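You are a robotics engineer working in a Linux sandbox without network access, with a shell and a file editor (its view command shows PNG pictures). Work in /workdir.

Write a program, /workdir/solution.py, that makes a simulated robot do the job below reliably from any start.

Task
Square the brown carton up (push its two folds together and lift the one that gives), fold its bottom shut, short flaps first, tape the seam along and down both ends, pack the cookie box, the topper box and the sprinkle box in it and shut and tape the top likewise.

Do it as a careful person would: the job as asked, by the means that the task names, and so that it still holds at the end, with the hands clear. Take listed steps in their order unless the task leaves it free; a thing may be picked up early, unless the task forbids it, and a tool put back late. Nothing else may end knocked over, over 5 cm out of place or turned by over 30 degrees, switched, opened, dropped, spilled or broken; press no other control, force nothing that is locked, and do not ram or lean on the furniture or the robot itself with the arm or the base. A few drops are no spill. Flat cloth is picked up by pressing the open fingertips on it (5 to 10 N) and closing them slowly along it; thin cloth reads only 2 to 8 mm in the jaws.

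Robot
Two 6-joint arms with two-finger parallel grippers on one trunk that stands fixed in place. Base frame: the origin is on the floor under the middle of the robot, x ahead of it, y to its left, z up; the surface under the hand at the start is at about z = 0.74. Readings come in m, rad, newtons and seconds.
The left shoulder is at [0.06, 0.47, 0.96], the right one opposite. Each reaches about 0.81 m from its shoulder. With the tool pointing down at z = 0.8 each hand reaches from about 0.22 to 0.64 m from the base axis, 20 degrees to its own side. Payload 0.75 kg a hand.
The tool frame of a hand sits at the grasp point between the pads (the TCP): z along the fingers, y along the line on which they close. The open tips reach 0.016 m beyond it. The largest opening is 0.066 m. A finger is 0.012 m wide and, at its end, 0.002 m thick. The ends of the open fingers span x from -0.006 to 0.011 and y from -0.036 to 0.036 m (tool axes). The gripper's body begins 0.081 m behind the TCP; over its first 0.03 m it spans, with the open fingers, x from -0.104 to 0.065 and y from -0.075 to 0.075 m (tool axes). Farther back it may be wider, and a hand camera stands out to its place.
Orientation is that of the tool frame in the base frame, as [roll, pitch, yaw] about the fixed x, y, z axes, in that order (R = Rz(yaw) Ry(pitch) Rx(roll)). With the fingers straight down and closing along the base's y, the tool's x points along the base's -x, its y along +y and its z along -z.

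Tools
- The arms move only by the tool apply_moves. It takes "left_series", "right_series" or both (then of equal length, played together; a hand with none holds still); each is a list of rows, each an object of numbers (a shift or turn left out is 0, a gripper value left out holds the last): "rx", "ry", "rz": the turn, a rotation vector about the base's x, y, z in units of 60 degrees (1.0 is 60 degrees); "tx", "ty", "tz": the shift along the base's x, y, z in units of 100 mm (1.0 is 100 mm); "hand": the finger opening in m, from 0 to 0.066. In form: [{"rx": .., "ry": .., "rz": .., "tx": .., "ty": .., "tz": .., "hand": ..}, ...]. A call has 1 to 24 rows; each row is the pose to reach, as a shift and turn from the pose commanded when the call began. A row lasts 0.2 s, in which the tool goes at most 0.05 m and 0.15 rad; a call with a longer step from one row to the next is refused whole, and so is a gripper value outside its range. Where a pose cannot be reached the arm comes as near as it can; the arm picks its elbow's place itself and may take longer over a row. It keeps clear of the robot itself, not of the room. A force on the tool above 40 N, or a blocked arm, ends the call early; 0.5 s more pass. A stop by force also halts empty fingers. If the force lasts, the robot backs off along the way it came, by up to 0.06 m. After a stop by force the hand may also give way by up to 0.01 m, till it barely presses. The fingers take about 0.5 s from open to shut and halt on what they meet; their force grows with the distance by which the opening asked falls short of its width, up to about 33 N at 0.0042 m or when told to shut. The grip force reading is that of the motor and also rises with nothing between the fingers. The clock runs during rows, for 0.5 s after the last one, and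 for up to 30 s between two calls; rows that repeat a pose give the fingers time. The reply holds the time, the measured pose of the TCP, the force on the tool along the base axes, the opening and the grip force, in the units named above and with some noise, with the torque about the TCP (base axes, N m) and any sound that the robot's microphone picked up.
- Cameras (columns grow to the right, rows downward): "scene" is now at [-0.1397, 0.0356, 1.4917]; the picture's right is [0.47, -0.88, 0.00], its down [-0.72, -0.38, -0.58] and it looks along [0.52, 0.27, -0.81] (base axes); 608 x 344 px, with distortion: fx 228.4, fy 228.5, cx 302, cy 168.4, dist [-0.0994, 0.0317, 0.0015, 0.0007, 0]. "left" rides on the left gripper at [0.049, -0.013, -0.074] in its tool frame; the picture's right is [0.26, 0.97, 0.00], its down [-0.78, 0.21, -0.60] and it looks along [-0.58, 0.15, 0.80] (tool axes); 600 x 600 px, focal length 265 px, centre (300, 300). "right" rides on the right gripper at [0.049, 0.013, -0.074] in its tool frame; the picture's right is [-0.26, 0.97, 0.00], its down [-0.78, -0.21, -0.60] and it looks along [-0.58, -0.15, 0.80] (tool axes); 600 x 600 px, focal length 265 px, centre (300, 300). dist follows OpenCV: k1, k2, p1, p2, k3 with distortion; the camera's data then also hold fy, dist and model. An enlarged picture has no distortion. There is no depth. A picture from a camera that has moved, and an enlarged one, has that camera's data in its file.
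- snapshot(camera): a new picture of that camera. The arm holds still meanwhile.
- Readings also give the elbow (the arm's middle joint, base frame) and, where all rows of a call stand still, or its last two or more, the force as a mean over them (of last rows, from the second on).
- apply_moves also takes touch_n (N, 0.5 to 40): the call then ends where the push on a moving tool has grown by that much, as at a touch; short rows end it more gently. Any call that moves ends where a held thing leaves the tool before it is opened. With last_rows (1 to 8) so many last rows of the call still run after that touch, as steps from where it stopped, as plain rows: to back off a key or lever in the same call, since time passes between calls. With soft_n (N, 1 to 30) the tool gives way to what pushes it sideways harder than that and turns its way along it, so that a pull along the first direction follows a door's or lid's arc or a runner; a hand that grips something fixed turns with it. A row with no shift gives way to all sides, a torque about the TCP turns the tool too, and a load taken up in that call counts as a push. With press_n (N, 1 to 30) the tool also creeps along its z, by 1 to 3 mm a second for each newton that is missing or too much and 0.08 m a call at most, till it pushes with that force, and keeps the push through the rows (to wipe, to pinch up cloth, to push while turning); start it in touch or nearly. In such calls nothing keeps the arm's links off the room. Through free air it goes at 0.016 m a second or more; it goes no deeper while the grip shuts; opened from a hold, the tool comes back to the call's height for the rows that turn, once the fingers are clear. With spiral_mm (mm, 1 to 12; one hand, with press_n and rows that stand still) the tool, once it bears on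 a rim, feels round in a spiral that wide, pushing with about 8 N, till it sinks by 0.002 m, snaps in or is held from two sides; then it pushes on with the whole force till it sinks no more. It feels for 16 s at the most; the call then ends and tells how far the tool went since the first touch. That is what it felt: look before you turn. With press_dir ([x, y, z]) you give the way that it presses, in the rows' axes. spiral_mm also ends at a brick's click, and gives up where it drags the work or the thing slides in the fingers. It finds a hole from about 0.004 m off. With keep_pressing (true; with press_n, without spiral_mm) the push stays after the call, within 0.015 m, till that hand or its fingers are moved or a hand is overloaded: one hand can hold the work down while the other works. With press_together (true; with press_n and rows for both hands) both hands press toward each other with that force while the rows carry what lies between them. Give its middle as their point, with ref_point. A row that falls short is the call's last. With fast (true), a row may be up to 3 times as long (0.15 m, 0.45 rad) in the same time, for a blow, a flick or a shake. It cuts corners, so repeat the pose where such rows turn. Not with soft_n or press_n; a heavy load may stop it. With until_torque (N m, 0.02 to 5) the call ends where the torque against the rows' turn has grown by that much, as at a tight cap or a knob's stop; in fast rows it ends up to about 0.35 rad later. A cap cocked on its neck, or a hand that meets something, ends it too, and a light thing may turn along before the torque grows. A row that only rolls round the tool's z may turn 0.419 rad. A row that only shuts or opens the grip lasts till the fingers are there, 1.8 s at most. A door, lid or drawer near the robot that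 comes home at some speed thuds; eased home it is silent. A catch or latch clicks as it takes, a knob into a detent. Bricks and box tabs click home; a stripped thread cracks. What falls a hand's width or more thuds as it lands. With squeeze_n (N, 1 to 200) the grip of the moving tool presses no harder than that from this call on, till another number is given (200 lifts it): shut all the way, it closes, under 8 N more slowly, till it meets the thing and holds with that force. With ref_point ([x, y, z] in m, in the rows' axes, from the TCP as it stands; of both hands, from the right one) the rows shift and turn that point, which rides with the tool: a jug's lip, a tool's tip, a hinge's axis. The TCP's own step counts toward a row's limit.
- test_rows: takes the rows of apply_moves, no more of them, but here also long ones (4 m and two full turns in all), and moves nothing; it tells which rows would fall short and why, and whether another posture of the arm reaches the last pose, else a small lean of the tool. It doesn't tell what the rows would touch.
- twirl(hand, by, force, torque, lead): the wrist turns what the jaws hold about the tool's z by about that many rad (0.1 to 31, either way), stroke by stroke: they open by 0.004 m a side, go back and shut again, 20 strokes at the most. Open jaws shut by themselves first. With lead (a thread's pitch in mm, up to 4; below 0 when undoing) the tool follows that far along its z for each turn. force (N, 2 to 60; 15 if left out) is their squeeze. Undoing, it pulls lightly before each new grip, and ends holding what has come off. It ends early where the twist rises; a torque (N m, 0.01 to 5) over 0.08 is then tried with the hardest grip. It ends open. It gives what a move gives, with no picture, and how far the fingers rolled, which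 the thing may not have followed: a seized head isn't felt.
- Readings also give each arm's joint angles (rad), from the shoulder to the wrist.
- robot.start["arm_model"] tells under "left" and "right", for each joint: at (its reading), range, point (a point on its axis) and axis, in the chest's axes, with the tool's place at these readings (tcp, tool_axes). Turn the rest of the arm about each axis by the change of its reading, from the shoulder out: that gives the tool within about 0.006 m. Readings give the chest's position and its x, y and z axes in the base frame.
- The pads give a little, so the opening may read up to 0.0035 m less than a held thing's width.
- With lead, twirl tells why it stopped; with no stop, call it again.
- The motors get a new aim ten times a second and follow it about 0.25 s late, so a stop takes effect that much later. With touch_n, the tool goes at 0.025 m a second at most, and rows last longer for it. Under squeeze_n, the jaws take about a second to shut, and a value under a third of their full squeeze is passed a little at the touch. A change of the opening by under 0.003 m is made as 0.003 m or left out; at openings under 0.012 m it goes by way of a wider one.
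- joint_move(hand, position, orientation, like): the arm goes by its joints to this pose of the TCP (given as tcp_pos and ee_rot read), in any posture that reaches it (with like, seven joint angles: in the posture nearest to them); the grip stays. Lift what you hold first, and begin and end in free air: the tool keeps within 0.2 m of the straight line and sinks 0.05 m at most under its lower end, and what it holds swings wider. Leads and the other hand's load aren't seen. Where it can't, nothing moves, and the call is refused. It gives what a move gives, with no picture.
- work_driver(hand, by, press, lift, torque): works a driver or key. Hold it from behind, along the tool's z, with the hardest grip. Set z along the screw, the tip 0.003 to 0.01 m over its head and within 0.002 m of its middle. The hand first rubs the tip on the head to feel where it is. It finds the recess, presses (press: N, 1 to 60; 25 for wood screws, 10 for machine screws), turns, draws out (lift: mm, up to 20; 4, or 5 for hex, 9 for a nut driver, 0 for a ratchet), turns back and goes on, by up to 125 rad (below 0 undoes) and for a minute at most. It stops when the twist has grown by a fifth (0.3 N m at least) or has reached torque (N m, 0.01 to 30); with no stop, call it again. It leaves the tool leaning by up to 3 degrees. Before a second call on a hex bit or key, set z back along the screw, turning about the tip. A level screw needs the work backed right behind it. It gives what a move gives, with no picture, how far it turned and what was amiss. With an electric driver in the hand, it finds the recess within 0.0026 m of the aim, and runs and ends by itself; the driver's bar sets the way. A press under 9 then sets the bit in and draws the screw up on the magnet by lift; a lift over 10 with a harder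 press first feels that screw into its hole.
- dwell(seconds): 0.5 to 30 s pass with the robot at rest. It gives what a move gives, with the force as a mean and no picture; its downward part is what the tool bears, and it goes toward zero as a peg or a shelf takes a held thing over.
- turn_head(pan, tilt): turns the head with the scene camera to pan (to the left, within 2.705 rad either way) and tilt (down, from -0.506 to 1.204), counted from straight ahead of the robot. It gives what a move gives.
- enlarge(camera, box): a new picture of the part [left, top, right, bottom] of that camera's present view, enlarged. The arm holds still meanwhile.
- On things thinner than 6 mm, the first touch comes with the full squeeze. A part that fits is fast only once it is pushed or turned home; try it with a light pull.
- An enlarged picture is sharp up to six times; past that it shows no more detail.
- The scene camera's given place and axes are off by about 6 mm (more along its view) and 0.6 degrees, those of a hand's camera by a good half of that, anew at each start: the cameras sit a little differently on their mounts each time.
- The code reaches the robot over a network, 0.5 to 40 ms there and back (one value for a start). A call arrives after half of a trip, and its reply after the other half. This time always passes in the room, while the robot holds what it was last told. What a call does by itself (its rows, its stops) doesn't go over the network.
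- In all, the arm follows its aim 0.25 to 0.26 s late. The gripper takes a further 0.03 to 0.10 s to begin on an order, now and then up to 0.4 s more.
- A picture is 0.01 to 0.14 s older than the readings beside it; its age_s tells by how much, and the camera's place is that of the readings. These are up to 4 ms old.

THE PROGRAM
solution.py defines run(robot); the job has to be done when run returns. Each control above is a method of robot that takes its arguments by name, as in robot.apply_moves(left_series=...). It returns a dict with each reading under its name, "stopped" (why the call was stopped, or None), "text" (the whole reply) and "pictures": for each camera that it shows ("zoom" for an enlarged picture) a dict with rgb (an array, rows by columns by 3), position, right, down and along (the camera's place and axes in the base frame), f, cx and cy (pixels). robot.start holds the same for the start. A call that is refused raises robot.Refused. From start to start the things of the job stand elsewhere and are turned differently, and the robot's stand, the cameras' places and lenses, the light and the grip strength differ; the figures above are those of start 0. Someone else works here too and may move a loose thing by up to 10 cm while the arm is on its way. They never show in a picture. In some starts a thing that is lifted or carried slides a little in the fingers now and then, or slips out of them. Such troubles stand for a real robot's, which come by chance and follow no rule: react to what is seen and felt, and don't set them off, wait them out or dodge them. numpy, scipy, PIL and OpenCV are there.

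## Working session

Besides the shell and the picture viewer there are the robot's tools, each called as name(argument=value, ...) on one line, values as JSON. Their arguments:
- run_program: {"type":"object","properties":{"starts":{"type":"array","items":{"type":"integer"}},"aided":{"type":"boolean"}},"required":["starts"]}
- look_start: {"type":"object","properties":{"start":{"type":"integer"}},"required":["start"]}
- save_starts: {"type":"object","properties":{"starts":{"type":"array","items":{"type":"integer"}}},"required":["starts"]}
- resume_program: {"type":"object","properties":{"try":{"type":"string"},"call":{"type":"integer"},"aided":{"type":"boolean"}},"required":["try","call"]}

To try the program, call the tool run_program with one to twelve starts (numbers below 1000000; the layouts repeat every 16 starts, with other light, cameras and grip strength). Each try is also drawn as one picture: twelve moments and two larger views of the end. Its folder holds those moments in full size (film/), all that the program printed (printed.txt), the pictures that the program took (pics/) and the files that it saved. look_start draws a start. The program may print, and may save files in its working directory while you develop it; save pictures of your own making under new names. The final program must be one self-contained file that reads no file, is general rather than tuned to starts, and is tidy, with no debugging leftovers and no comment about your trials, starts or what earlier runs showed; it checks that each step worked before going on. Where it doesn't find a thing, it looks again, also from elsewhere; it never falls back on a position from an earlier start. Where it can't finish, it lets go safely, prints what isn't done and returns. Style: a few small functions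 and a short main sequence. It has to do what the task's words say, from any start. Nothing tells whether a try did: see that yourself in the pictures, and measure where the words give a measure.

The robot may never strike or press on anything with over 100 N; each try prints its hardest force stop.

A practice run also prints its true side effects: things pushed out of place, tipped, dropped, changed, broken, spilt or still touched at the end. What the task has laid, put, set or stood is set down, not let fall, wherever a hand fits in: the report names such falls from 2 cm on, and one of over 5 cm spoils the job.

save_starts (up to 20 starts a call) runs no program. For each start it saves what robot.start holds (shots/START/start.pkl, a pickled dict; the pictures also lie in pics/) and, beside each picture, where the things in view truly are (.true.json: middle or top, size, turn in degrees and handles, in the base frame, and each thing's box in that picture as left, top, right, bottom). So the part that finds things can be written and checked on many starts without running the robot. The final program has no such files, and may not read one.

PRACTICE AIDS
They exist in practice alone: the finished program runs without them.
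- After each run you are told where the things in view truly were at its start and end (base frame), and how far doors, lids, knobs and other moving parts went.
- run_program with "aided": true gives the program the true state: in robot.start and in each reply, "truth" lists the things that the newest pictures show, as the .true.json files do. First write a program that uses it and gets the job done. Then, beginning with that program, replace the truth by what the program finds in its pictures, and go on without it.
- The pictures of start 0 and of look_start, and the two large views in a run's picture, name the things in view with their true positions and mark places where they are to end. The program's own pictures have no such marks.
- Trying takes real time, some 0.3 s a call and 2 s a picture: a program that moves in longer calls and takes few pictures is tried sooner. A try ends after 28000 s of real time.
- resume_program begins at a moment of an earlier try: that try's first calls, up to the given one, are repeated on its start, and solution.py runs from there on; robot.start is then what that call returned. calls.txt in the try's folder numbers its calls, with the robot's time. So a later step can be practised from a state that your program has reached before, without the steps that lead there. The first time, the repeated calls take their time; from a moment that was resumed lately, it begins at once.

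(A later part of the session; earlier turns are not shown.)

```bash
cd /workdir; cat src/f_top.py src/g_main.py; cat dev/sol_drop.py
```

```text
# ---------------------------------------------------------------- turning over and packing

def lay_on_end(b, carton):
    """Lift the carton between two fingertips near one end, so that it swings round, and lower it on the other end."""
    def finger(hand, along, height, angle, squeeze=0.0, gap=0.0):
        side = SIDE[hand]
        R = rot(X, side * 12) @ rot(Y, angle + 180 * (side < 0)) @ rot(X, -side * 90)
        point = carton.at(along, side * (HALF_WIDTH + 0.002 + gap), TABLE + height - carton.c[2])
        return tip(point, carton.R @ R @ DOWN, 0, carton.R @ vec(0, -side * squeeze, 0))

    def play(*stops, **how):
        b.both(lambda hand: [finger(hand, *stop) for stop in stops], **how)

    for hand in SIDE:
        b.jump(hand, finger(hand, -0.06, 0.19, 0, gap=0.06), wrist_up=hand == 'right')
    play((-0.06, 0.12, 0, 0, 0.03))
    play((-0.06, 0.12, 0), (-0.06, 0.12, 0, 11), speed=0.05, touching=True)
    note(b, 'squeezed')
    play((-0.04, 0.19, 25, 11), (0.0, 0.25, 55, 11), speed=0.1, touching=True)
    note(b, 'lifted')
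    play((0.03, 0.25, 100, 11), speed=0.1, touching=True)
    note(b, 'rolled')
    play((0.04, 0.2, 92, 11), (0.04, 0.173, 90, 11), (0.04, 0.165, 90, 5), speed=0.06, touching=True)
    note(b, 'lowered')
    play((0.04, 0.165, 90, 0, 0.03), (0.04, 0.27, 70, 0, 0.09))
    b.park()
    b.at['carton'] = Spot(vec(*carton.at(0.04, 0)[:2], ON_END), carton.yaw)


def stand_on_bottom(b, carton):
    """Take the carton, which lies on its end, by a long flap and stand it on its taped bottom."""
    goal = packing_place(b)
    swing = ((0.1, ON_END + 0.02, 5), (0.5, ON_END + 0.035, 35), (0.9, ON_END, 65), (1, ON_BOTTOM + 0.02, 90))
    tip_up(b, carton, {'right': vec(-0.105, -HALF_WIDTH, 0)}, swing, goal)
    b.at['carton'] = goal


def splay_long_flaps(b):
    """Bend both long flaps outwards, so that a hand gets down into the carton. The left one is pinched, which steadies it."""
    sight = bring(b, packing_place(b), 0.025 + 0.02 * b.tries, 7 + 5 * b.tries, 'upright')
    carton, start = sight.spot, sight.flaps[0] if sight.flaps[0] < -12 else 0

    def finger(angle, rho=0.055, off=-0.007, effort=0.0):
        return tip(on_flap(carton, -Y, angle, rho, off), leaning(carton, -Y, 10 - angle / 8) @ rot(Z, 90), 0,
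                   effort * crease_push(carton, -Y, angle, rho))

    def pinched(angle):
        return pinching(carton, Y, min(start, angle * 0.85), push=crease_push(carton, Y, angle, 0.058))

    pinch(b, 'left', pinched(0))
    b.go('right', Way(finger(0, 0.13, 0.05).p, carton.R @ DOWN, 0), finger(0, 0.105, -0.02))
    b.go('right', finger(0, 0.055, -0.02), speed=0.1)
    note(b, 'inside')
    angles = (0, -10, -20, -35, -50, -65, -80, -95)
    b.move({'left': [pinched(angle) for angle in angles], 'right': [finger(angle, effort=1) for angle in angles]},
           speed=0.07, hold=15, touching=True)
    note(b, 'splayed')
    b.move({'left': [pinching(carton, Y, angle) for angle in (-65, -50)], 'right': [finger(-65), finger(-45, 0.06, -0.02)]},
           speed=0.1, touching=True)
    unpinch(b, 'left')
    b.go('right', finger(-35, 0.13, -0.02))
    b.lift(0.08, 'left')
    b.park()
    b.splay = 45
    if max(find_carton(b, 'upright').flaps) > -28:
        raise Trouble('a long flap does not stay out')


# For each box: its place along the carton, what it stands on, and how the hand leans to keep off the near flap.
FLOOR = -0.042
SLOTS = {'cookie box': (-0.048, 0, 15), 'topper box': (0.02, 0, 0), 'sprinkle box': (-0.042, 0.038, 12)}
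GRIP_DEPTH = 0.003


def straddle(b, hand, middle):
    """Lower the open fingers on both sides of a box; if one meets its top, try again a little to the side."""
    _, across, along = middle.R.T
    for aside in (0, 0.006, -0.006, 0.012, -0.012):
        grasp = moved(middle, aside * across)
        b.go(hand, moved(grasp, -0.03 * along))
        b.go(hand, moved(grasp, -0.011 * along), speed=0.05, touching=True)
        note(b, 'astride')
        if b.arm[hand].lag()[2] > -0.005:
            b.go(hand, grasp, speed=0.05, touching=True)
            return grasp
        b.go(hand, moved(grasp, -0.03 * along), touching=True)
    raise Trouble('a finger meets the top of the box')


def pick_up(b, name):
    def grasping(box):
        R = reaching(hand, box.c) @ rot(Z, -wrap(box.yaw - heading(box.c - SHOULDER[hand]), 180))
        return Way(box.c + Z * (BOXES[name][2] / 2 - GRIP_DEPTH), R, OPEN)

    hand = nearer_hand(b.at[name].c)
    b.go(hand, *[moved(grasping(b.at[name]), up * Z) for up in (0.13, 0.05)])
    if not (box := close_look(b, hand, name)):
        raise Trouble(f'the {name} is no longer where it was')
    grasp = straddle(b, hand, grasping(box))
    b.grip(hand, 0, 15)
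    note(b, 'gripped')
    if abs(b.arm[hand].gap() - BOXES[name][1] + 0.001) > 0.005:
        raise Trouble(f'the {name} is not between the fingers')
    b.put_down = lambda: (b.lift(0.1, hand), b.go(hand, *[moved(grasp, up * Z, 0) for up in (0.2, 0.02, 0.001)], touching=True)), hand
    b.go(hand, moved(b.arm[hand].want, 0.06 * Z), Way(box.c + 0.21 * Z - 0.08 * unit(box.c - SHOULDER[hand]) * vec(1, 1, 0),
                                                      outward(hand, box.c)))
    return hand


def over_carton(b, hand, x, y, z, lean=0, gap=None):
    carton = b.at['carton']
    return Way(carton.at(x, SIDE[hand] * y, z), carton.R @ rot(Y, lean) @ rot(Z, -90 * SIDE[hand]) @ DOWN, gap)


def put_in(b, hand, name):
    (along, base, lean), (_, width, height) = SLOTS[name], BOXES[name]

    def over(x, y, bottom, lean=0):
        way = over_carton(b, hand, x, y, bottom + height / 2, lean)
        return moved(way, -way.R[:, 2] * (height / 2 - GRIP_DEPTH))

    b.go(hand, over(0, 0.2, 0.125), over(0, 0.08, 0.125), over(0, 0.012, 0.075))
    note(b, 'over')
    rest = FLOOR + base + width / 2 * sin(lean)
    b.go(hand, over(along / 3, 0, 0.06), over(along / 2, 0, rest + 0.035, lean / 2), over(along, 0, rest + 0.012, lean), speed=0.1)
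    b.put_down = None
    b.go(hand, over(along, 0, rest - 0.001, lean), speed=0.04, touching=True)
    note(b, 'set down')
    b.grip(hand, min(OPEN, width + 0.012))
    b.go(hand, over(along + 0.03 * sin(lean), 0, rest + 0.03, lean), speed=0.12)


def is_packed(b, hand, name):
    """Look into the carton with a hand that is in it or parked."""
    if b.arm[hand].want.p[2] > 1:
        b.go(hand, over_carton(b, hand, 0, 0.09, 0.16, gap=OPEN))
    b.go(hand, over_carton(b, hand, 0, 0.02, 0.11), speed=0.12)
    packed = seen_inside(b, hand, name)
    b.go(hand, over_carton(b, hand, 0, 0.09, 0.16))
    b.park(hand)
    return packed


def pack(b, name):
    bring(b, packing_place(b), 0.05 + 0.01 * b.tries, 14 + 3 * b.tries, 'upright')
    if not (b.tries and is_packed(b, 'left', name)):
        find(b, name)
        make_room(b, [name], [(b.at['carton'], PACKING_ROOM - 0.015)], PICKING_REACH + 0.035)
        hand = pick_up(b, name)
        put_in(b, hand, name)
        if not is_packed(b, hand, name):
            raise Trouble(f'the {name} is not seen in the carton')
    del b.at[name]


def shut_top(b):
    """Fold the short flaps; the far one is bent far in so that it stays, the near one is held till a long flap covers it."""
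    carton = bring(b, packing_place(b), 0.035 + 0.01 * b.tries, 8 + 3 * b.tries, 'upright', 'half shut').spot

    def finger(hand, angle, rho, lean, off=0.008, effort=0.0):
        out = -SIDE[hand] * X
        sideways = np.interp(angle, (20, 80), (40, 25)) if hand == 'right' else -25
        R = carton.R @ rot(Y, -SIDE[hand] * lean) @ rot(X, sideways) @ DOWN
        return tip(on_flap(carton, out, angle, rho, off, 0.025), R, 0, effort * crease_push(carton, out, angle, rho))

    b.both(lambda hand: [finger(hand, 0, 0.105, 2, 0.03), finger(hand, 0, 0.05, 10, 0.026)])
    b.both(lambda hand: [finger(hand, angle, 0.05, 12, 0.008 - angle / 25000, 1) for angle in (0, 10, 20, 35, 50, 65, 80, 95)],
           speed=0.07, touching=True)
    note(b, 'short shut')
    b.go('left', b.arm['left'].want._replace(load=wrench(-8 * Z, 0 * Z)), touching=True)
    b.braced('right', finger('right', 115, 0.043, 8, 0.005, 1), finger('right', 138, 0.038, 5, 0.007, 1),
             finger('right', 160, 0.034, 4, 0.008, 1.3), speed=0.06)
    b.call('dwell', seconds=8)
    note(b, 'far tucked')
    b.expect_near(0.025, 'a short flap does not go down')
    b.braced('right', finger('right', 130, 0.035, 5), finger('right', 90, 0.045, 5, 0.02), finger('right', 90, 0.05, 0, 0.09))
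    note(b, 'far free')
    fold_long_flap(b, carton, 'right', HOLD_AT + 0.04, -60)
    b.go('left', moved(b.arm['left'].want, 0.02 * Z), moved(b.arm['left'].want, carton.R @ vec(0, 0.04, 0.1)))
    fold_long_flap(b, carton, 'left', HOLD_AT, -60)
    take_over(b, carton)


def taping_place(b):
    """Where the gun gets down both ends of the carton although it stands low: as far right as the lying gun allows."""
    floor = grid(np.linspace(-END, END, 9), np.linspace(-HALF_WIDTH, HALF_WIDTH, 7), 0)
    for y in np.arange(-0.05, 0.03, 0.005):
        spot = Spot(vec(0.501, y, ON_BOTTOM), np.interp(y, (-0.05, 0), (-49, -43)))
        if clearance((spot.c + floor @ spot.R.T)[..., :2], gun_zones(b.gun_home)).min() > 0.015:
            break
    return spot


def slide_shut(b):
    """Slide the carton, its flaps held shut, to where it is taped."""
    goal = taping_place(b)
    for _ in range(4):
        carton = find_carton(b, 'top shut').spot
        if carton.near(goal, 0.009, 3):
            return
        hold_shut(b, carton)
        held = {'left': b.arm['left'].want, 'right': on_long_flap(carton, 'right', 0.07, push=-8 * Z)}

        def sliding(hand, share, effort=0.45):
            way, spot = held[hand], carton.toward(goal, share)
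            local = (way.p - carton.c) @ carton.R
            pull = effort * (2 - way.load[2]) * unit(goal.at(*local) - way.p)
            return Way(spot.at(*local), spot.R @ carton.R.T @ way.R, way.gap, way.load + wrench(pull, 0 * Z))

        b.go('right', moved(held['right'], carton.R @ vec(0, -0.04, 0.08)), moved(held['right'], 0.015 * Z))
        b.go('right', held['right'], speed=0.06, touching=True)
        b.both(lambda hand: [sliding(hand, share) for share in (0, 0.25, 0.5, 0.75, 1)] + [sliding(hand, 1, 0)],
               speed=0.06, touching=True)
        note(b, 'slid')
        b.go('right', moved(b.arm['right'].want, 0.015 * Z), moved(b.arm['right'].want, goal.R @ vec(0, -0.04, 0.08)))
        b.park('right')
    raise Trouble('the carton does not slide to where it is taped')


# ---------------------------------------------------------------- the job

def let_go(b):
    """Put down what is still carried, open the fingers and take the hands away, but for one that holds the flaps shut."""
    if b.holding:
        carton = b.at['carton']
        hold_shut(b, Spot(carton.c + (b.arm['left'].fingertip() - carton.at(HOLD_AT, 0)) * (1, 1, 0), carton.yaw))
    if b.put_down and any(b.arm[hand].gap() > 0.001 for hand in b.put_down[1:]):
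        b.put_down[0]()
    b.put_down = None
    hands = b.free_hands()
    for hand in hands:
        if b.arm[hand].gap() > 0.001:
            b.grip(hand, min(OPEN, b.arm[hand].gap() + 0.014))
    for height, hand in product((0.05, 0.2), hands):
        b.lift(np.clip(1.0 - b.arm[hand].want.p[2], 0, height), hand)
    b.park(*hands)


def attempt(b, step, *arguments):
    """Try a step till it works, and tell whether it did."""
    for b.tries in (0, 1, 2, 3, 4, 1, 2, 3):
        try:
            if b.tries:
                let_go(b)
            step(b, *arguments)
            return True
        except (Trouble, b.robot.Refused) as trouble:
            print('Trouble:', trouble)
            note(b, 'trouble')
    return False


JOB = (
    ('find the things', survey),
    ('square the carton up', open_carton),
    ('stand it bottom up', turn_carton, stand_on_flaps, 'tube', 'open'),
    ('fold the short bottom flaps', tuck_bottom_flaps),
    ('fold the long bottom flaps', shut_bottom),
    ('tape the bottom', seal, 'bottom shut'),
    ('put the gun down', tidy_gun),
    ('lay the carton on its end', turn_carton, lay_on_end, 'bottom shut', 'on end'),
    ('stand it on its bottom', turn_carton, stand_on_bottom, 'on end', 'upright'),
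    ('spread the long top flaps', splay_long_flaps),
    *[(f'pack the {name}', pack, name) for name in BOXES],
    ('fold the top flaps', shut_top),
    ('slide the carton out', slide_shut),
    ('tape the top', seal, 'top shut'),
    ('put the gun back', tidy_gun),
)


def run(robot):
    b = Bench(robot)
    for number, (_, *step) in enumerate(JOB):
        if not attempt(b, *step):
            b.holding = False
            attempt(b, let_go)
            print('Not done:', '; '.join(what for what, *_ in JOB[number:]))
            return
    print('The carton is packed and taped.')
import sys; sys.path.insert(0,'/workdir/dev')
import wrap,warnings,time,numpy as np
warnings.filterwarnings('ignore')
NAMES='survey open stand tuck shut'.split()
def run(robot):
    m=wrap.build('abcdefg'); wrap.hook(m); S=dict(plan=None,n=0); no=wrap.startno(); rng=np.random.default_rng(no)
    play=m.Bench.play; hanging=m.hanging; LEAN=(10,40)[no%2]
    m.hanging=lambda c,lean=30: hanging(c,max(lean,LEAN))
    def play2(b,steps,**o):
        line=steps.get('right',[])
        if S['plan'] and b.put_down and b.put_down[1:]==('right',) and len(line)>=6:
            S['n']+=1
            if S['n']==S['plan'][0]:
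                k=max(1,int(len(line)*S['plan'][1])); S['plan']=None; s={h:l[:k] for h,l in steps.items()}; play(b,s,**o)
                w=b.arm['right'].want; print('DROPPED at',np.round(m.roller_at(w),3),'lean',LEAN); play(b,{'right':[w._replace(gap=.066)]*8})
                b.put_down=None; b.arm['right'].want=m.moved(b.arm['right'].want,0*m.Z); raise m.Trouble('(test) dropped')
        return play(b,steps,**o)
    m.Bench.play=play2
    for n in('push_gun_over','draw_gun','lay_gun_home'):
        def w(b,g,f=getattr(m,n),n=n): print('ACT',n); f(b,g)
        setattr(m,n,w)
    def trial(b):
        c=m.find_carton(b,'bottom shut').spot; m.hold_shut(b,c)
        if b.tries and not S['plan']: return m.tidy_gun(b)
        m.fetch_gun(b,c); m.Roller(b); m.return_gun(b,c)
    def rounds(b):
        for k in range(5):
            if time.time()-wrap.G.t0>1500: break
            S.update(plan=((2,rng.uniform(.6,1)),(3,rng.uniform(.1,.55)),(2,rng.uniform(.3,.8)))[(k+no//2)%3],n=0); t=time.time(); print('== round',k,'call',wrap.G.n,S['plan'])
            ok=m.attempt(b,trial); T=wrap.G.truth
            print('RESULT',ok,'tries',b.tries,'rt',int(time.time()-t),T['red tape gun']['centre'],T['red tape gun']['yaw'],T['sprinkle box']['centre'])
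            if not ok: break
        b.holding=False; b.tries=0; m.let_go(b)
    def att(f,*a):
        def g(b):
            if not m.attempt(b,f,*a): raise m.Trouble('gave up')
        return g
    class Quiet(list): pass
    wrap.play(robot,m,[(n,att(*s[1:])) for n,s in zip(NAMES,m.JOB)]+[('drop',rounds),('end',None)],'end')
```

```bash
cd /workdir; for s in 74 80 75; do echo "=== $s"; grep -n -E "ACT|DROPPED|RESULT|== round|Trouble|seen gun|tilt| gun " runs/077_start$s/log.txt | cut -c1-200 | head -60; done; ls runs/077_start74
```

```text
=== 74
3: see[17] gun [452 -318]1 q0.89 err[7 1]0.7
69:== round 0 call 114 (3, 0.3343244275818639)
72:[123 223s] gun gripped: Bb90 Bw88 fb90 ft1 lb94 lw92 rb94 c=[384 5 864] y-28 t0 l[5 4 -3]w60 r[1 0 1]w23 
74:DROPPED at [ 0.438 -0.147  0.974] lean 10
76:Trouble: (test) dropped
80: see[135] gun [658 -198]168K q0.98 err[-10 -4]1.7
81: see[135] gun [658 -199]167K q0.99 err[-10 -3]1.1
82: see[136] gun [670 -202]167K q0.74 err[-22 -3]1.2
83: see[136] gun [659 -202]166K q0.77 err[-11 -1]-0.3
84: see[136] tilt [642 -198 166 3 -5 0] +0.11
86:ACT push_gun_over
89: see[144] gun [664 -204]167K q0.77 err[-15 -2]1.1
90: see[144] gun [663 -203]167K q0.77 err[-14 -2]1.1
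91: see[144] tilt [648 -200 167 3 -4 0] +0.11
92:ACT push_gun_over
95: see[152] gun [663 -205]166K q0.77 err[-13 -1]-0.5
96: see[152] gun [663 -205]166K q0.77 err[-13 -1]-0.5
97: see[152] tilt [632 -196 167 3 -7 0] +0.13
98:ACT push_gun_over
101: see[160] gun [666 -205]167K q0.77 err[-15 -2]-0.2
102: see[160] gun [665 -205]167K q0.77 err[-14 -1]-0.1
103: see[160] tilt [651 -202 167 3 -4 0] +0.11
104:ACT push_gun_over
107: see[168] gun [667 -207]167K q0.76 err[-15 -1]0.2
108: see[168] gun [667 -207]167K q0.76 err[-15 -1]0.1
109: see[168] tilt [638 -200 167 3 -6 0] +0.13
110:ACT push_gun_over
113: see[176] gun [669 -204]167K q0.78 err[-15 -3]0.8
114: see[176] gun [670 -204]167K q0.78 err[-16 -3]1.3
115: see[176] tilt [653 -200 167 3 -4 0] +0.12
116:ACT push_gun_over
119: see[184] gun [670 -204]166K q0.78 err[-15 -2]0.0
120: see[184] gun [670 -203]167K q0.78 err[-15 -3]0.8
121: see[184] tilt [655 -200 166 3 -4 0] +0.11
122:ACT push_gun_over
125: see[192] gun [671 -205]166K q0.78 err[-16 -3]1.1
126: see[192] gun [671 -205]166K q0.78 err[-16 -3]1.2
127: see[192] tilt [656 -202 165 3 -4 0] +0.11
128:ACT push_gun_over
131:Trouble: the gun does not come to lie in its place
135: see[206] gun [674 -203]165K q0.78 err[-16 -4]1.3
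136: see[206] gun [674 -203]165K q0.78 err[-16 -4]1.3
137: see[206] tilt [657 -198 166 3 -4 0] +0.12
138:ACT push_gun_over
141: see[214] gun [672 -205]165K q0.78 err[-15 -3]1.0
142: see[214] gun [673 -206]165K q0.78 err[-16 -3]1.1
143: see[214] tilt [656 -200 165 3 -4 0] +0.12
144:ACT push_gun_over
147: see[222] gun [676 -202]164K q0.76 err[-17 -4]1.1
148: see[222] gun [676 -202]164K q0.75 err[-17 -4]1.1
149: see[222] tilt [658 -197 164 3 -5 0] +0.13
150:ACT push_gun_over
153: see[230] gun [679 -201]163K q0.74 err[-17 -4]1.5
154: see[230] gun [677 -200]164K q0.75 err[-15 -4]1.7
155: see[230] tilt [659 -195 163 3 -4 -2] +0.12
156:ACT push_gun_over
159: see[238] gun [679 -200]163K q0.72 err[-17 -4]1.6
160: see[238] gun [678 -199]163K q0.73 err[-15 -4]1.8
161: see[238] tilt [661 -195 163 3 -4 0] +0.12
162:ACT push_gun_over
=== 80
3: see[17] gun [468 -302]19 q0.90 err[0 1]-1.1
58:== round 0 call 102 (3, 0.10828845857188196)
61:[111 204s] gun gripped: Bb90 Bt1 Bw88 fb90 lb94 lt1 lw92 rb94 rw92 c=[382 8 864] y-27 t0 l[3 1 0]w60 r[0 -1 0]w23 
63:DROPPED at [ 0.42  -0.176  0.974] lean 10
65:Trouble: (test) dropped
69: see[123] gun [479 -271]154K q0.39 err[4 -18]-18.4
70: see[123] tilt [467 -293 173 1 -5 6] +0.07
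72:ACT lay_gun_home
76: see[134] gun [466 -305]17 q0.93 err[-1 2]-1.6
77:RESULT True tries 1 rt 224 [0.467, -0.306, 0.769] 19.0 [0.577, -0.133, 0.758]
78:== round 1 call 134 (2, 0.4119841285219706)
81:[143 274s] gun gripped: Bb90 Bt1 Bw88 fb90 lb94 lt1 lw92 rb94 rw92 c=[382 8 864] y-27 t0 l[5 0 0]w60 r[0 0 1]w23 
83:DROPPED at [ 0.575 -0.318  0.86 ] lean 10
84:Trouble: (test) dropped
88: see[154] gun [446 -205]-11 q0.66 err[65 -8]125.4
89: see[154] gun [476 -162]238K q0.95 err[15 -18]13.7
92:ACT push_gun_over
95: see[162] gun [476 -162]-122K q0.95 err[15 -18]13.7
98:ACT push_gun_over
101: see[170] gun [476 -162]-122K q0.95 err[15 -18]13.7
104:ACT push_gun_over
107: see[178] gun [476 -162]-122K q0.95 err[15 -18]13.7
110:ACT push_gun_over
113: see[186] gun [476 -162]-122K q0.95 err[15 -18]13.7
116:ACT push_gun_over
119: see[194] gun [476 -162]-122K q0.95 err[15 -18]13.7
122:ACT push_gun_over
125: see[202] gun [476 -162]-122K q0.95 err[15 -18]13.7
128:ACT push_gun_over
131: see[210] gun [476 -162]-122K q0.95 err[15 -18]13.7
134:ACT push_gun_over
137:Trouble: the gun does not come to lie in its place
141: see[224] gun [476 -162]-122K q0.95 err[15 -18]13.7
144:ACT push_gun_over
147: see[232] gun [476 -162]-122K q0.95 err[15 -18]13.7
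150:ACT push_gun_over
153: see[240] gun [476 -162]-122K q0.95 err[15 -18]13.7
156:ACT push_gun_over
159: see[248] gun [476 -162]-122K q0.95 err[15 -18]13.7
162:ACT push_gun_over
165: see[256] gun [476 -162]-122K q0.95 err[15 -18]13.7
168:ACT push_gun_over
171: see[264] gun [476 -162]-122K q0.95 err[15 -18]13.7
174:ACT push_gun_over
177: see[272] gun [476 -162]-122K q0.95 err[15 -18]13.7
180:ACT push_gun_over
183: see[280] gun [476 -162]-122K q0.95 err[15 -18]13.7
186:ACT push_gun_over
189:Trouble: the gun does not come to lie in its place
193: see[294] gun [476 -162]-122K q0.95 err[15 -18]13.7
196:ACT push_gun_over
199: see[302] gun [476 -162]-122K q0.95 err[15 -18]13.7
202:ACT push_gun_over
205: see[310] gun [476 -162]-122K q0.95 err[15 -18]13.7
208:ACT push_gun_over
211: see[318] gun [476 -162]-122K q0.95 err[15 -18]13.7
214:ACT push_gun_over
217: see[326] gun [476 -162]-122K q0.95 err[15 -18]13.7
220:ACT push_gun_over
223: see[334] gun [476 -162]-122K q0.95 err[15 -18]13.7
=== 75
3: see[17] gun [450 -324]10 q0.90 err[-2 -2]-0.4
22:Trouble: the carton did not open
69:== round 0 call 114 (3, 0.16890807107347872)
72:[123 214s] gun gripped: Bb90 Bt2 Bw88 fb90 lb94 lt1 lw92 rb94 c=[401 15 864] y-29 t0 l[8 3 -1]w60 r[1 1 0]w23 
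74:DROPPED at [ 0.437 -0.174  0.969] lean 40
75:Trouble: (test) dropped
79: see[135] gun [614 -307]-22B q0.22 err[244 -55]3.1
80: see[135] gun [647 -396]161B q0.91 err[311 -120]-173.6
81: see[136] gun [566 -427]151K q0.04 err[251 -183]175.9
82: see[136] gun [646 -399]157B q0.94 err[311 -124]-177.7
83:ACT draw_gun
86: see[144] gun [514 -370]140B q0.91 err[2 9]0.6
87:ACT lay_gun_home
91: see[156] gun [453 -332]7 q0.94 err[-1 -2]-1.1
92:RESULT True tries 1 rt 266 [0.454, -0.33, 0.769] 8.0 [0.566, -0.169, 0.758]
93:== round 1 call 156 (2, 0.6757449979134194)
96:[165 302s] gun gripped: Bb90 Bt2 Bw88 fb90 ft-1 lb94 lt1 lw92 rb94 c=[403 15 864] y-29 t0 l[8 1 0]w60 r[0 0 0]w23 
98:DROPPED at [ 0.515 -0.3    0.905] lean 40
100:Trouble: (test) dropped
104: see[176] gun [718 -217]165K q0.20 err[-1 41]-22.2
105: see[176] gun [711 -211]168E q0.21 err[5 33]-19.2
106: see[177] gun [365 -560]-38 q0.00 err[392 338]135.2
107: see[177] gun [365 -560]-38 q0.00 err[392 338]135.2
111:ACT push_gun_over
114: see[188] gun [713 -186]-178K q0.42 err[1 13]-4.4
115: see[188] gun [1183 34]60K q0.00 err[-489 -157]-125.7
116: see[189] gun [712 -186]-179K q0.42 err[2 13]-5.2
117: see[189] gun [1207 -12]-41K q0.00 err[-508 -109]133.1
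124:Trouble: the gun is nowhere to be seen
128: see[209] gun [713 -185]-179K q0.41 err[2 12]-4.6
129: see[209] gun [1198 -14]8K q0.00 err[-499 -107]-177.7
130: see[210] gun [712 -186]-179K q0.43 err[2 13]-4.8
131: see[210] gun [1214 3]-31K q0.00 err[-516 -123]143.0
138:Trouble: the gun is nowhere to be seen
142: see[230] gun [713 -185]-179K q0.42 err[1 12]-4.5
143: see[230] gun [1183 34]60K q0.00 err[-489 -157]-125.7
144: see[231] gun [711 -185]-179K q0.43 err[3 11]-4.7
145: see[231] gun [1252 -19]-7K q0.00 err[-552 -97]167.1
152:Trouble: the gun is nowhere to be seen
156: see[251] gun [712 -185]-179K q0.41 err[2 12]-4.5
157: see[251] gun [1183 34]60K q0.00 err[-489 -157]-125.7
158: see[252] gun [713 -186]-179K q0.42 err[2 13]-5.2
159: see[252] gun [1215 -10]-27K q0.00 err[-517 -110]147.2
166:Trouble: the gun is nowhere to be seen
170: see[272] gun [712 -185]-179K q0.42 err[3 12]-4.6
171: see[272] gun [1182 -4]-24K q0.00 err[-484 -119]150.0
172: see[273] gun [713 -186]-180K q0.42 err[2 13]-5.5
173: see[273] gun [1166 -41]-62K q0.00 err[-464 -84]112.3
180:Trouble: the gun is nowhere to be seen
184: see[293] gun [712 -185]-178K q0.41 err[2 12]-4.3
185: see[293] gun [1183 34]60K q0.00 err[-489 -157]-125.7
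186: see[294] gun [709 -185]-179K q0.40 err[5 11]-5.5
187: see[294] gun [1258 2]369K q0.00 err[-560 -117]-177.3
194:Trouble: the gun is nowhere to be seen
198: see[314] gun [711 -185]-179K q0.40 err[3 12]-4.9
199: see[314] gun [1183 34]60K q0.00 err[-489 -157]-125.7
200: see[315] gun [709 -185]-179K q0.40 err[5 12]-5.4
201: see[315] gun [1201 -16]-44K q0.00 err[-502 -105]130.2
208:Trouble: the gun is nowhere to be seen
210:RESULT False tries 3 rt 1101 [0.713, -0.173, 0.79] -174.0 [0.571, -0.15, 0.758]
calls.txt
film
film.png
log.txt
main_used.py
pics
printed.txt
see
solution.py
st
```

```bash
cd /workdir; sed -n 80,95p runs/077_start74/log.txt | cut -c1-220; sed -n 88,98p runs/077_start80/log.txt | cut -c1-220; cat dev/sv.py; python dev/sv.py 2 1 1 077_start74:0144* 077_start80:0162* 077_start75:0188* 077_start75:0176*; ls runs/077_start74/see | head -30
```

```text
 see[135] gun [658 -198]168K q0.98 err[-10 -4]1.7
 see[135] gun [658 -199]167K q0.99 err[-10 -3]1.1
 see[136] gun [670 -202]167K q0.74 err[-22 -3]1.2
 see[136] gun [659 -202]166K q0.77 err[-11 -1]-0.3
 see[136] tilt [642 -198 166 3 -5 0] +0.11
 see[137] sprink [519 -187]87 q0.93 err[1 -3]-2.3
ACT push_gun_over
[139 263s] pressed: Bb90 Bt1 Bw88 fb90 lb94 lw92 rb94 c=[385 6 864] y-28 t0 l[5 1 -3]w60 r[0 0 0]w0 
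[140 265s] drawn: Bb90 Bt1 Bw88 fb90 lb94 lw92 rb94 c=[385 6 864] y-28 t0 l[5 1 -3]w60 r[-4 7 -1]w0 
 see[144] gun [664 -204]167K q0.77 err[-15 -2]1.1
 see[144] gun [663 -203]167K q0.77 err[-14 -2]1.1
 see[144] tilt [648 -200 167 3 -4 0] +0.11
ACT push_gun_over
[147 288s] pressed: Bb90 Bt1 Bw88 fb90 lb94 lw92 rb94 rw92 c=[385 6 864] y-28 t0 l[5 0 -3]w60 r[2 -2 0]w0 
[148 290s] drawn: Bb90 Bt1 Bw88 fb90 lb94 lw92 rb94 rw92 c=[385 6 864] y-28 t0 l[5 0 -3]w60 r[-3 7 3]w0 
 see[152] gun [663 -205]166K q0.77 err[-13 -1]-0.5
 see[154] gun [446 -205]-11 q0.66 err[65 -8]125.4
 see[154] gun [476 -162]238K q0.95 err[15 -18]13.7
 see[155] sprink [581 -113]167 q0.18 err[-2 0]-3.3
 see[155] sprink [581 -113]167 q0.18 err[-2 0]-3.3
ACT push_gun_over
[157 306s] pressed: Bb90 Bt1 Bw88 fb90 lb94 lt1 lw92 rb94 rw92 c=[382 8 864] y-27 t0 l[5 0 0]w60 r[2 1 4]w0 
[158 308s] drawn: Bb90 Bt1 Bw88 fb90 lb94 lt1 lw92 rb94 rw92 c=[382 8 864] y-27 t0 l[5 0 0]w60 r[-1 4 4]w0 
 see[162] gun [476 -162]-122K q0.95 err[15 -18]13.7
 see[163] sprink [581 -113]167 q0.18 err[-2 0]-3.3
 see[163] sprink [581 -113]167 q0.18 err[-2 0]-3.3
ACT push_gun_over
import sys,glob,pickle,cv2,numpy as np
from PIL import Image
# sv cols scale gamma pattern... : montage of see/*.pkl pictures
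cols,s,g=int(sys.argv[1]),float(sys.argv[2]),float(sys.argv[3]); ims=[]
for p in sys.argv[4:]:
    r,k=p.split(':')
    for f in sorted(glob.glob(f'/workdir/runs/{r}/see/{k}*.pkl')):
        im=pickle.load(open(f,'rb'))['pic']['rgb']; im=((im/255.)**g*255).astype('uint8'); im=cv2.resize(im,(int(608*s),int(608*s*im.shape[0]/im.shape[1])),interpolation=cv2.INTER_AREA)
        cv2.putText(im,f.split('/')[-3][-7:]+' '+f.split('/')[-1][:-4],(2,12),0,.4,(0,0,255)); ims.append(im)
H=max(i.shape[0] for i in ims); ims=[np.pad(i,((0,H-i.shape[0]),(0,0),(0,0))) for i in ims]
while len(ims)%cols: ims.append(ims[0]*0)
Image.fromarray(np.vstack([np.hstack(ims[i:i+cols]) for i in range(0,len(ims),cols)])).save('/workdir/v/a.png')
002_survey_s.pkl
005_survey_z.pkl
007_survey_z.pkl
009_survey_z.pkl
011_survey_z.pkl
013_survey_z.pkl
015_survey_z.pkl
017_survey_z.pkl
019_survey_l.pkl
020_survey_r.pkl
022_open_z.pkl
028_open_z.pkl
034_open_z.pkl
040_open_z.pkl
046_open_z.pkl
052_open_z.pkl
058_open_z.pkl
077_open_z.pkl
078_stand_z.pkl
087_stand_z.pkl
088_tuck_z.pkl
094_shut_z.pkl
101_shut_z.pkl
115_drop_z.pkl
117_drop_z.pkl
121_drop_z.pkl
133_drop_z.pkl
135_drop_z.pkl
136_drop_z.pkl
137_drop_z.pklTraceback (most recent call last):
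  File "/workdir/dev/sv.py", line 10, in <module>
    H=max(i.shape[0] for i in ims); ims=[np.pad(i,((0,H-i.shape[0]),(0,0),(0,0))) for i in ims]
ValueError: max() iterable argument is empty
```

```bash
cd /workdir; python dev/sv.py 2 1 1 077_start74:144 077_start80:162 077_start75:188 077_start75:176
```

```text
(no output)
```

View /workdir/v/a.png

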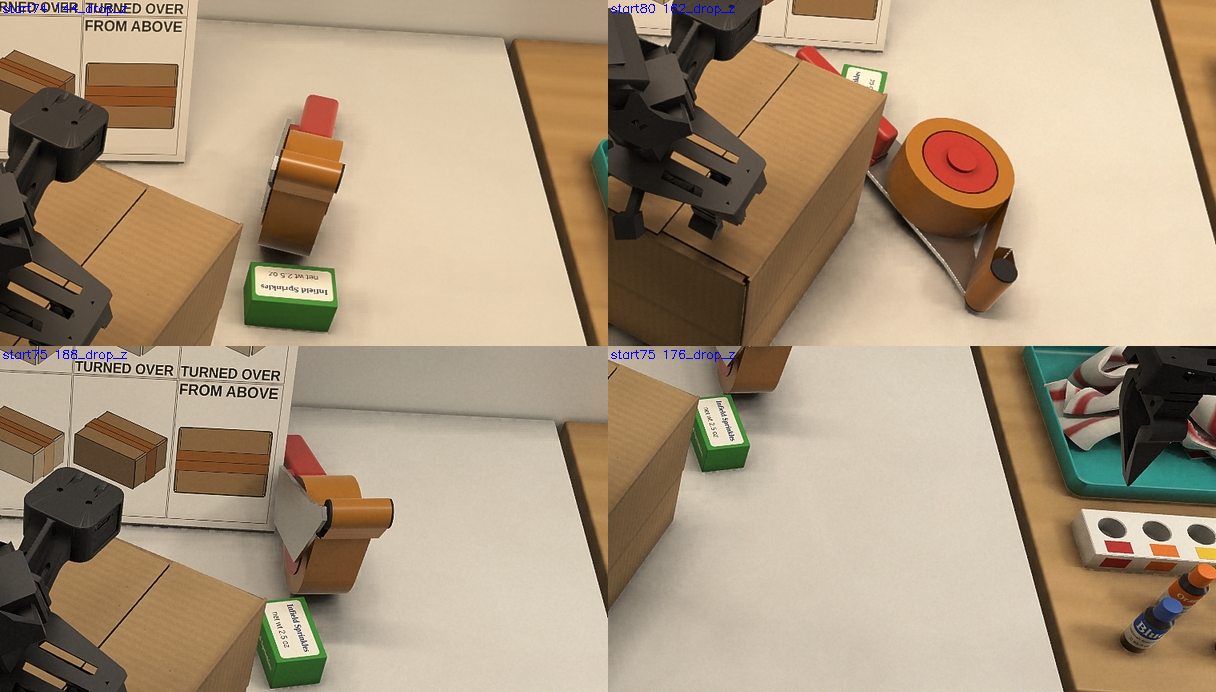

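```bash
cd /workdir; for s in 77 86 87; do echo "=== $s"; grep -n -E "ACT|DROPPED|RESULT|== round|Trouble|tilt| gun \[" runs/077_start$s/log.txt | cut -c1-150 | head -52; done; grep -n -A12 "def push_gun_over" src_076/e_tape.py
```

```text
=== 77
3: see[17] gun [419 -211]-0 q0.91 err[7 -3]-0.2
56:== round 0 call 95 (2, 0.4219440984767191)
61:DROPPED at [ 0.532 -0.276  0.862] lean 40
62:Trouble: (test) dropped
66: see[115] gun [431 -165]-18 q0.69 err[55 -15]105.7
67: see[115] gun [472 -133]244 q0.97 err[6 1]8.0
69:ACT draw_gun
72: see[123] gun [472 -133]-116 q0.97 err[6 1]7.7
75:ACT draw_gun
77:Trouble: stopped in row 2 (right hand): the force on the tool passed its limit at 40 N (the readings are from after the stop); the commanded pose i
81: see[133] gun [472 -133]-116 q0.97 err[5 1]8.1
84:ACT draw_gun
87: see[141] gun [443 -142]-63 q0.57 err[30 -20]62.2
88: see[141] gun [482 -137]228 q0.58 err[3 9]-7.2
89: see[142] gun [472 -133]-115 q0.57 err[6 -1]9.6
90: see[142] gun [472 -133]-115 q0.57 err[6 -1]9.6
94:ACT draw_gun
96:Trouble: stopped in row 2 (right hand): the force on the tool passed its limit at 43 N (the readings are from after the stop); the commanded pose i
100: see[155] gun [475 -137]-113 q0.56 err[8 4]13.1
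101: see[155] gun [497 -149]204 q0.61 err[5 28]-29.5
102: see[156] gun [475 -137]-113 q0.56 err[7 3]13.1
103: see[156] gun [493 -144]216 q0.58 err[2 22]-17.9
107:ACT draw_gun
109:Trouble: stopped in row 2 (right hand): the force on the tool passed its limit at 40 N (the readings are from after the stop); the commanded pose 
113: see[169] gun [481 -151]-110 q0.60 err[14 8]23.1
114: see[169] gun [505 -163]204 q0.66 err[7 34]-22.7
115: see[170] gun [487 -151]-121 q0.59 err[10 12]12.2
116: see[170] gun [471 -150]267 q0.58 err[21 0]39.6
120:ACT draw_gun
123:Trouble: stopped in row 1 (right hand): the force on the tool passed its limit at 40 N (the readings are from after the stop); the commanded pose 
127: see[184] gun [471 -167]-78 q0.63 err[29 -3]54.7
128: see[184] gun [476 -166]273 q0.62 err[25 -1]46.2
129: see[185] gun [502 -167]-134 q0.64 err[7 20]-1.1
130: see[185] gun [498 -165]235 q0.63 err[9 16]7.8
135:Trouble: stopped in row 2 (right hand): the force on the tool passed its limit at 41 N (the readings are from after the stop); the commanded pose 
139: see[198] gun [510 -181]-130 q0.75 err[8 19]1.8
140: see[198] gun [479 -182]284 q0.72 err[29 -3]55.6
144:Trouble: stopped in row 2 (right hand): the force on the tool passed its limit at 41 N (the readings are from after the stop); the commanded pose 
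148: see[208] gun [494 -195]-88 q0.80 err[24 1]44.2
149: see[208] gun [494 -195]-88 q0.80 err[24 1]44.2
153:Trouble: stopped in row 2 (right hand): the force on the tool passed its limit at 41 N (the readings are from after the stop); the commanded pose 
155:RESULT False tries 3 rt 876 [0.519, -0.19, 0.769] -132.0 [0.605, -0.137, 0.758]
=== 86
3: see[17] gun [543 -332]6 q0.89 err[11 1]-1.8
72:== round 0 call 108 (3, 0.17890940958935647)
75: see[111] gun [543 -332]7 q0.94 err[11 2]-0.7
76: see[115] gun [542 -332]6 q0.95 err[10 1]-2.0
79:DROPPED at [ 0.448 -0.168  0.974] lean 10
81:Trouble: (test) dropped
85: see[129] gun [544 -36]67 q0.53 err[-81 -41]-152.5
86: see[129] gun [498 -114]243 q0.98 err[4 -10]24.4
91:ACT draw_gun
94: see[143] gun [516 -125]-146 q0.98 err[-4 7]-6.3
95:ACT draw_gun
98: see[151] gun [510 -134]-127 q0.97 err[-2 0]5.9
99:ACT draw_gun
102: see[159] gun [514 -135]-133 q0.98 err[-3 4]-1.5
103:ACT draw_gun
106: see[167] gun [507 -133]-121 q0.96 err[-1 -3]10.9
107:ACT draw_gun
110: see[175] gun [493 -133]-97 q0.94 err[8 -14]35.1
111:ACT draw_gun
114:Trouble: stopped in row 8 (right hand): the force on the tool passed its limit at 40 N (the readings are from after the stop); the commanded pose 
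118:ACT draw_gun
121: see[194] gun [530 -150]-150 q0.86 err[-4 17]-22.7
122: see[194] gun [499 -142]266 q0.79 err[8 -13]33.0
123:ACT draw_gun
126: see[202] gun [541 -168]-120K q0.95 err[3 -12]-1.0
129:ACT push_gun_over
132: see[210] gun [569 -177]-137 q0.94 err[-3 17]-18.0
135:ACT draw_gun
138: see[218] gun [570 -63]-166 q0.00 err[-230 -21]-41.7
139:ACT lay_gun_home
143: see[231] gun [561 -339]2 q0.92 err[12 2]0.4
144:RESULT True tries 2 rt 702 [0.549, -0.342, 0.769] 2.0 [0.642, -0.185, 0.758]
145:== round 1 call 231 (2, 0.6968225466671347)
156:Trouble: the carton is not seen as it should be: bottom shut
168:Trouble: the carton is not seen as it should be: bottom shut
180:Trouble: the carton is not seen as it should be: bottom shut
192:Trouble: the carton is not seen as it should be: bottom shut
204:Trouble: the carton is not seen as it should be: bottom shut
216:Trouble: the carton is not seen as it should be: bottom shut
228:Trouble: the carton is not seen as it should be: bottom shut
240:Trouble: the carton is not seen as it should be: bottom shut
242:RESULT False tries 3 rt 371 [0.549, -0.342, 0.769] 2.0 [0.642, -0.185, 0.758]
=== 87
3: see[17] gun [542 -271]26 q0.92 err[-2 1]-1.4
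60:== round 0 call 102 (3, 0.4525926894411565)
65:DROPPED at [ 0.436 -0.13   0.964] lean 40
66:Trouble: (test) dropped
70: see[123] gun [800 -22]-104K q0.92 err[-257 -490]127.1
71: see[123] gun [801 -33]212E q0.97 err[-265 -484]83.2
72: see[124] gun [500 -68]-36 q0.00 err[-102 -229]-164.8
73: see[124] tilt [251 -122 125 3 3 -11] +0.05
84:ACT push_gun_over
86:Trouble: stopped in row 2 (right hand): the force on the tool passed its limit at 41 N (the readings are from after the stop) (hand on the other ar
90: see[145] gun [248 -128]128K q0.77 err[8 4]1.3
91: see[145] tilt [249 -124 124 3 3 -8] +0.06
94:ACT push_gun_over
96:Trouble: stopped in row 2 (right hand): the force on the tool passed its limit at 40 N (the readings are from after the stop); the commanded pose i
99:Trouble: stopped in row 2 (right hand): the force on the tool passed its limit at 40 N (the readings are from after the stop) (hand on the other ar
103: see[158] gun [247 -128]126K q0.75 err[8 3]1.0
104: see[158] gun [247 -128]127K q0.75 err[8 3]1.7
105: see[158] tilt [248 -125 123 3 3 -9] +0.04
108:ACT push_gun_over
112:Trouble: stopped in row 3 (right hand): the arm was blocked; the commanded pose is now the measured one
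116: see[171] gun [243 -84]-2 q0.95 err[53 46]-128.6
122:ACT lay_gun_home
125:Trouble: a hand does not reach its place
129: see[195] gun [243 -84]-1 q0.96 err[53 47]-128.2
130:ACT draw_gun
133: see[203] gun [420 -42]-96E q0.63 err[32 -22]100.1
134: see[203] gun [400 -39]262 q0.98 err[52 -20]97.6
155:Trouble: the sprinkle box is nowhere to be seen
159: see[238] gun [324 -69]-102K q0.57 err[76 4]138.3
162:ACT draw_gun
165: see[246] gun [356 -267]120 q0.92 err[4 6]0.8
166:ACT lay_gun_home
170: see[258] gun [553 -279]21 q0.95 err[-2 0]-1.4
171:RESULT True tries 3 rt 924 [0.555, -0.278, 0.769] 22.0 [0.456, -0.185, 0.758]
172:== round 1 call 258 (2, 0.39428570035868804)
177:DROPPED at [ 0.687 -0.273  0.857] lean 40
178:Trouble: (test) dropped
180:Trouble: it found no way there; nothing moved
184: see[282] gun [580 -242]-31 q0.86 err[4 -4]0.4
189:ACT draw_gun
192: see[297] gun [538 -281]-43 q0.88 err[5 -5]0.4
193:ACT lay_gun_home
197: see[309] gun [541 -279]23 q0.95 err[-2 0]-1.9
198:RESULT True tries 2 rt 280 [0.543, -0.278, 0.769] 25.0 [0.318, -0.406, 0.758]
41:def push_gun_over(b, gun):
42-    """Tip the standing gun over so that it lands on its proper side, or the other way if there is no room."""
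43-    landing = (ROLL[0], 0.11) if gun.lie == ON_ITS_EDGE else (0.1, -0.14)
44-    side = np.sign(landing[1] * (clearance(gun.at(*landing)[:2], obstacles(b, 'gun')) - 0.01))
45-    points = [gun.at(ROLL[0], side * y, z) for y, z in ((-0.05, 0.16), (-0.05, 0.06), (0.04, 0.06), (0.03, 0.18))]
46-    b.go('right', *[tip(point, reaching('right', point), 0) for point in points], speed=0.1)
47-
48-
49-def lay_gun_home(b, gun):
50-    """Lift the gun by the end of its handle, held so loosely that it hangs; turn it, and lay it down in its place."""
51-    def laying(ahead, height, lean):
52-        return Way(b.gun_home.at(*HANDLE_END + vec(ahead, 0, height)), b.gun_home.R @ rot(Y, -lean) @ DOWN)
53-
```

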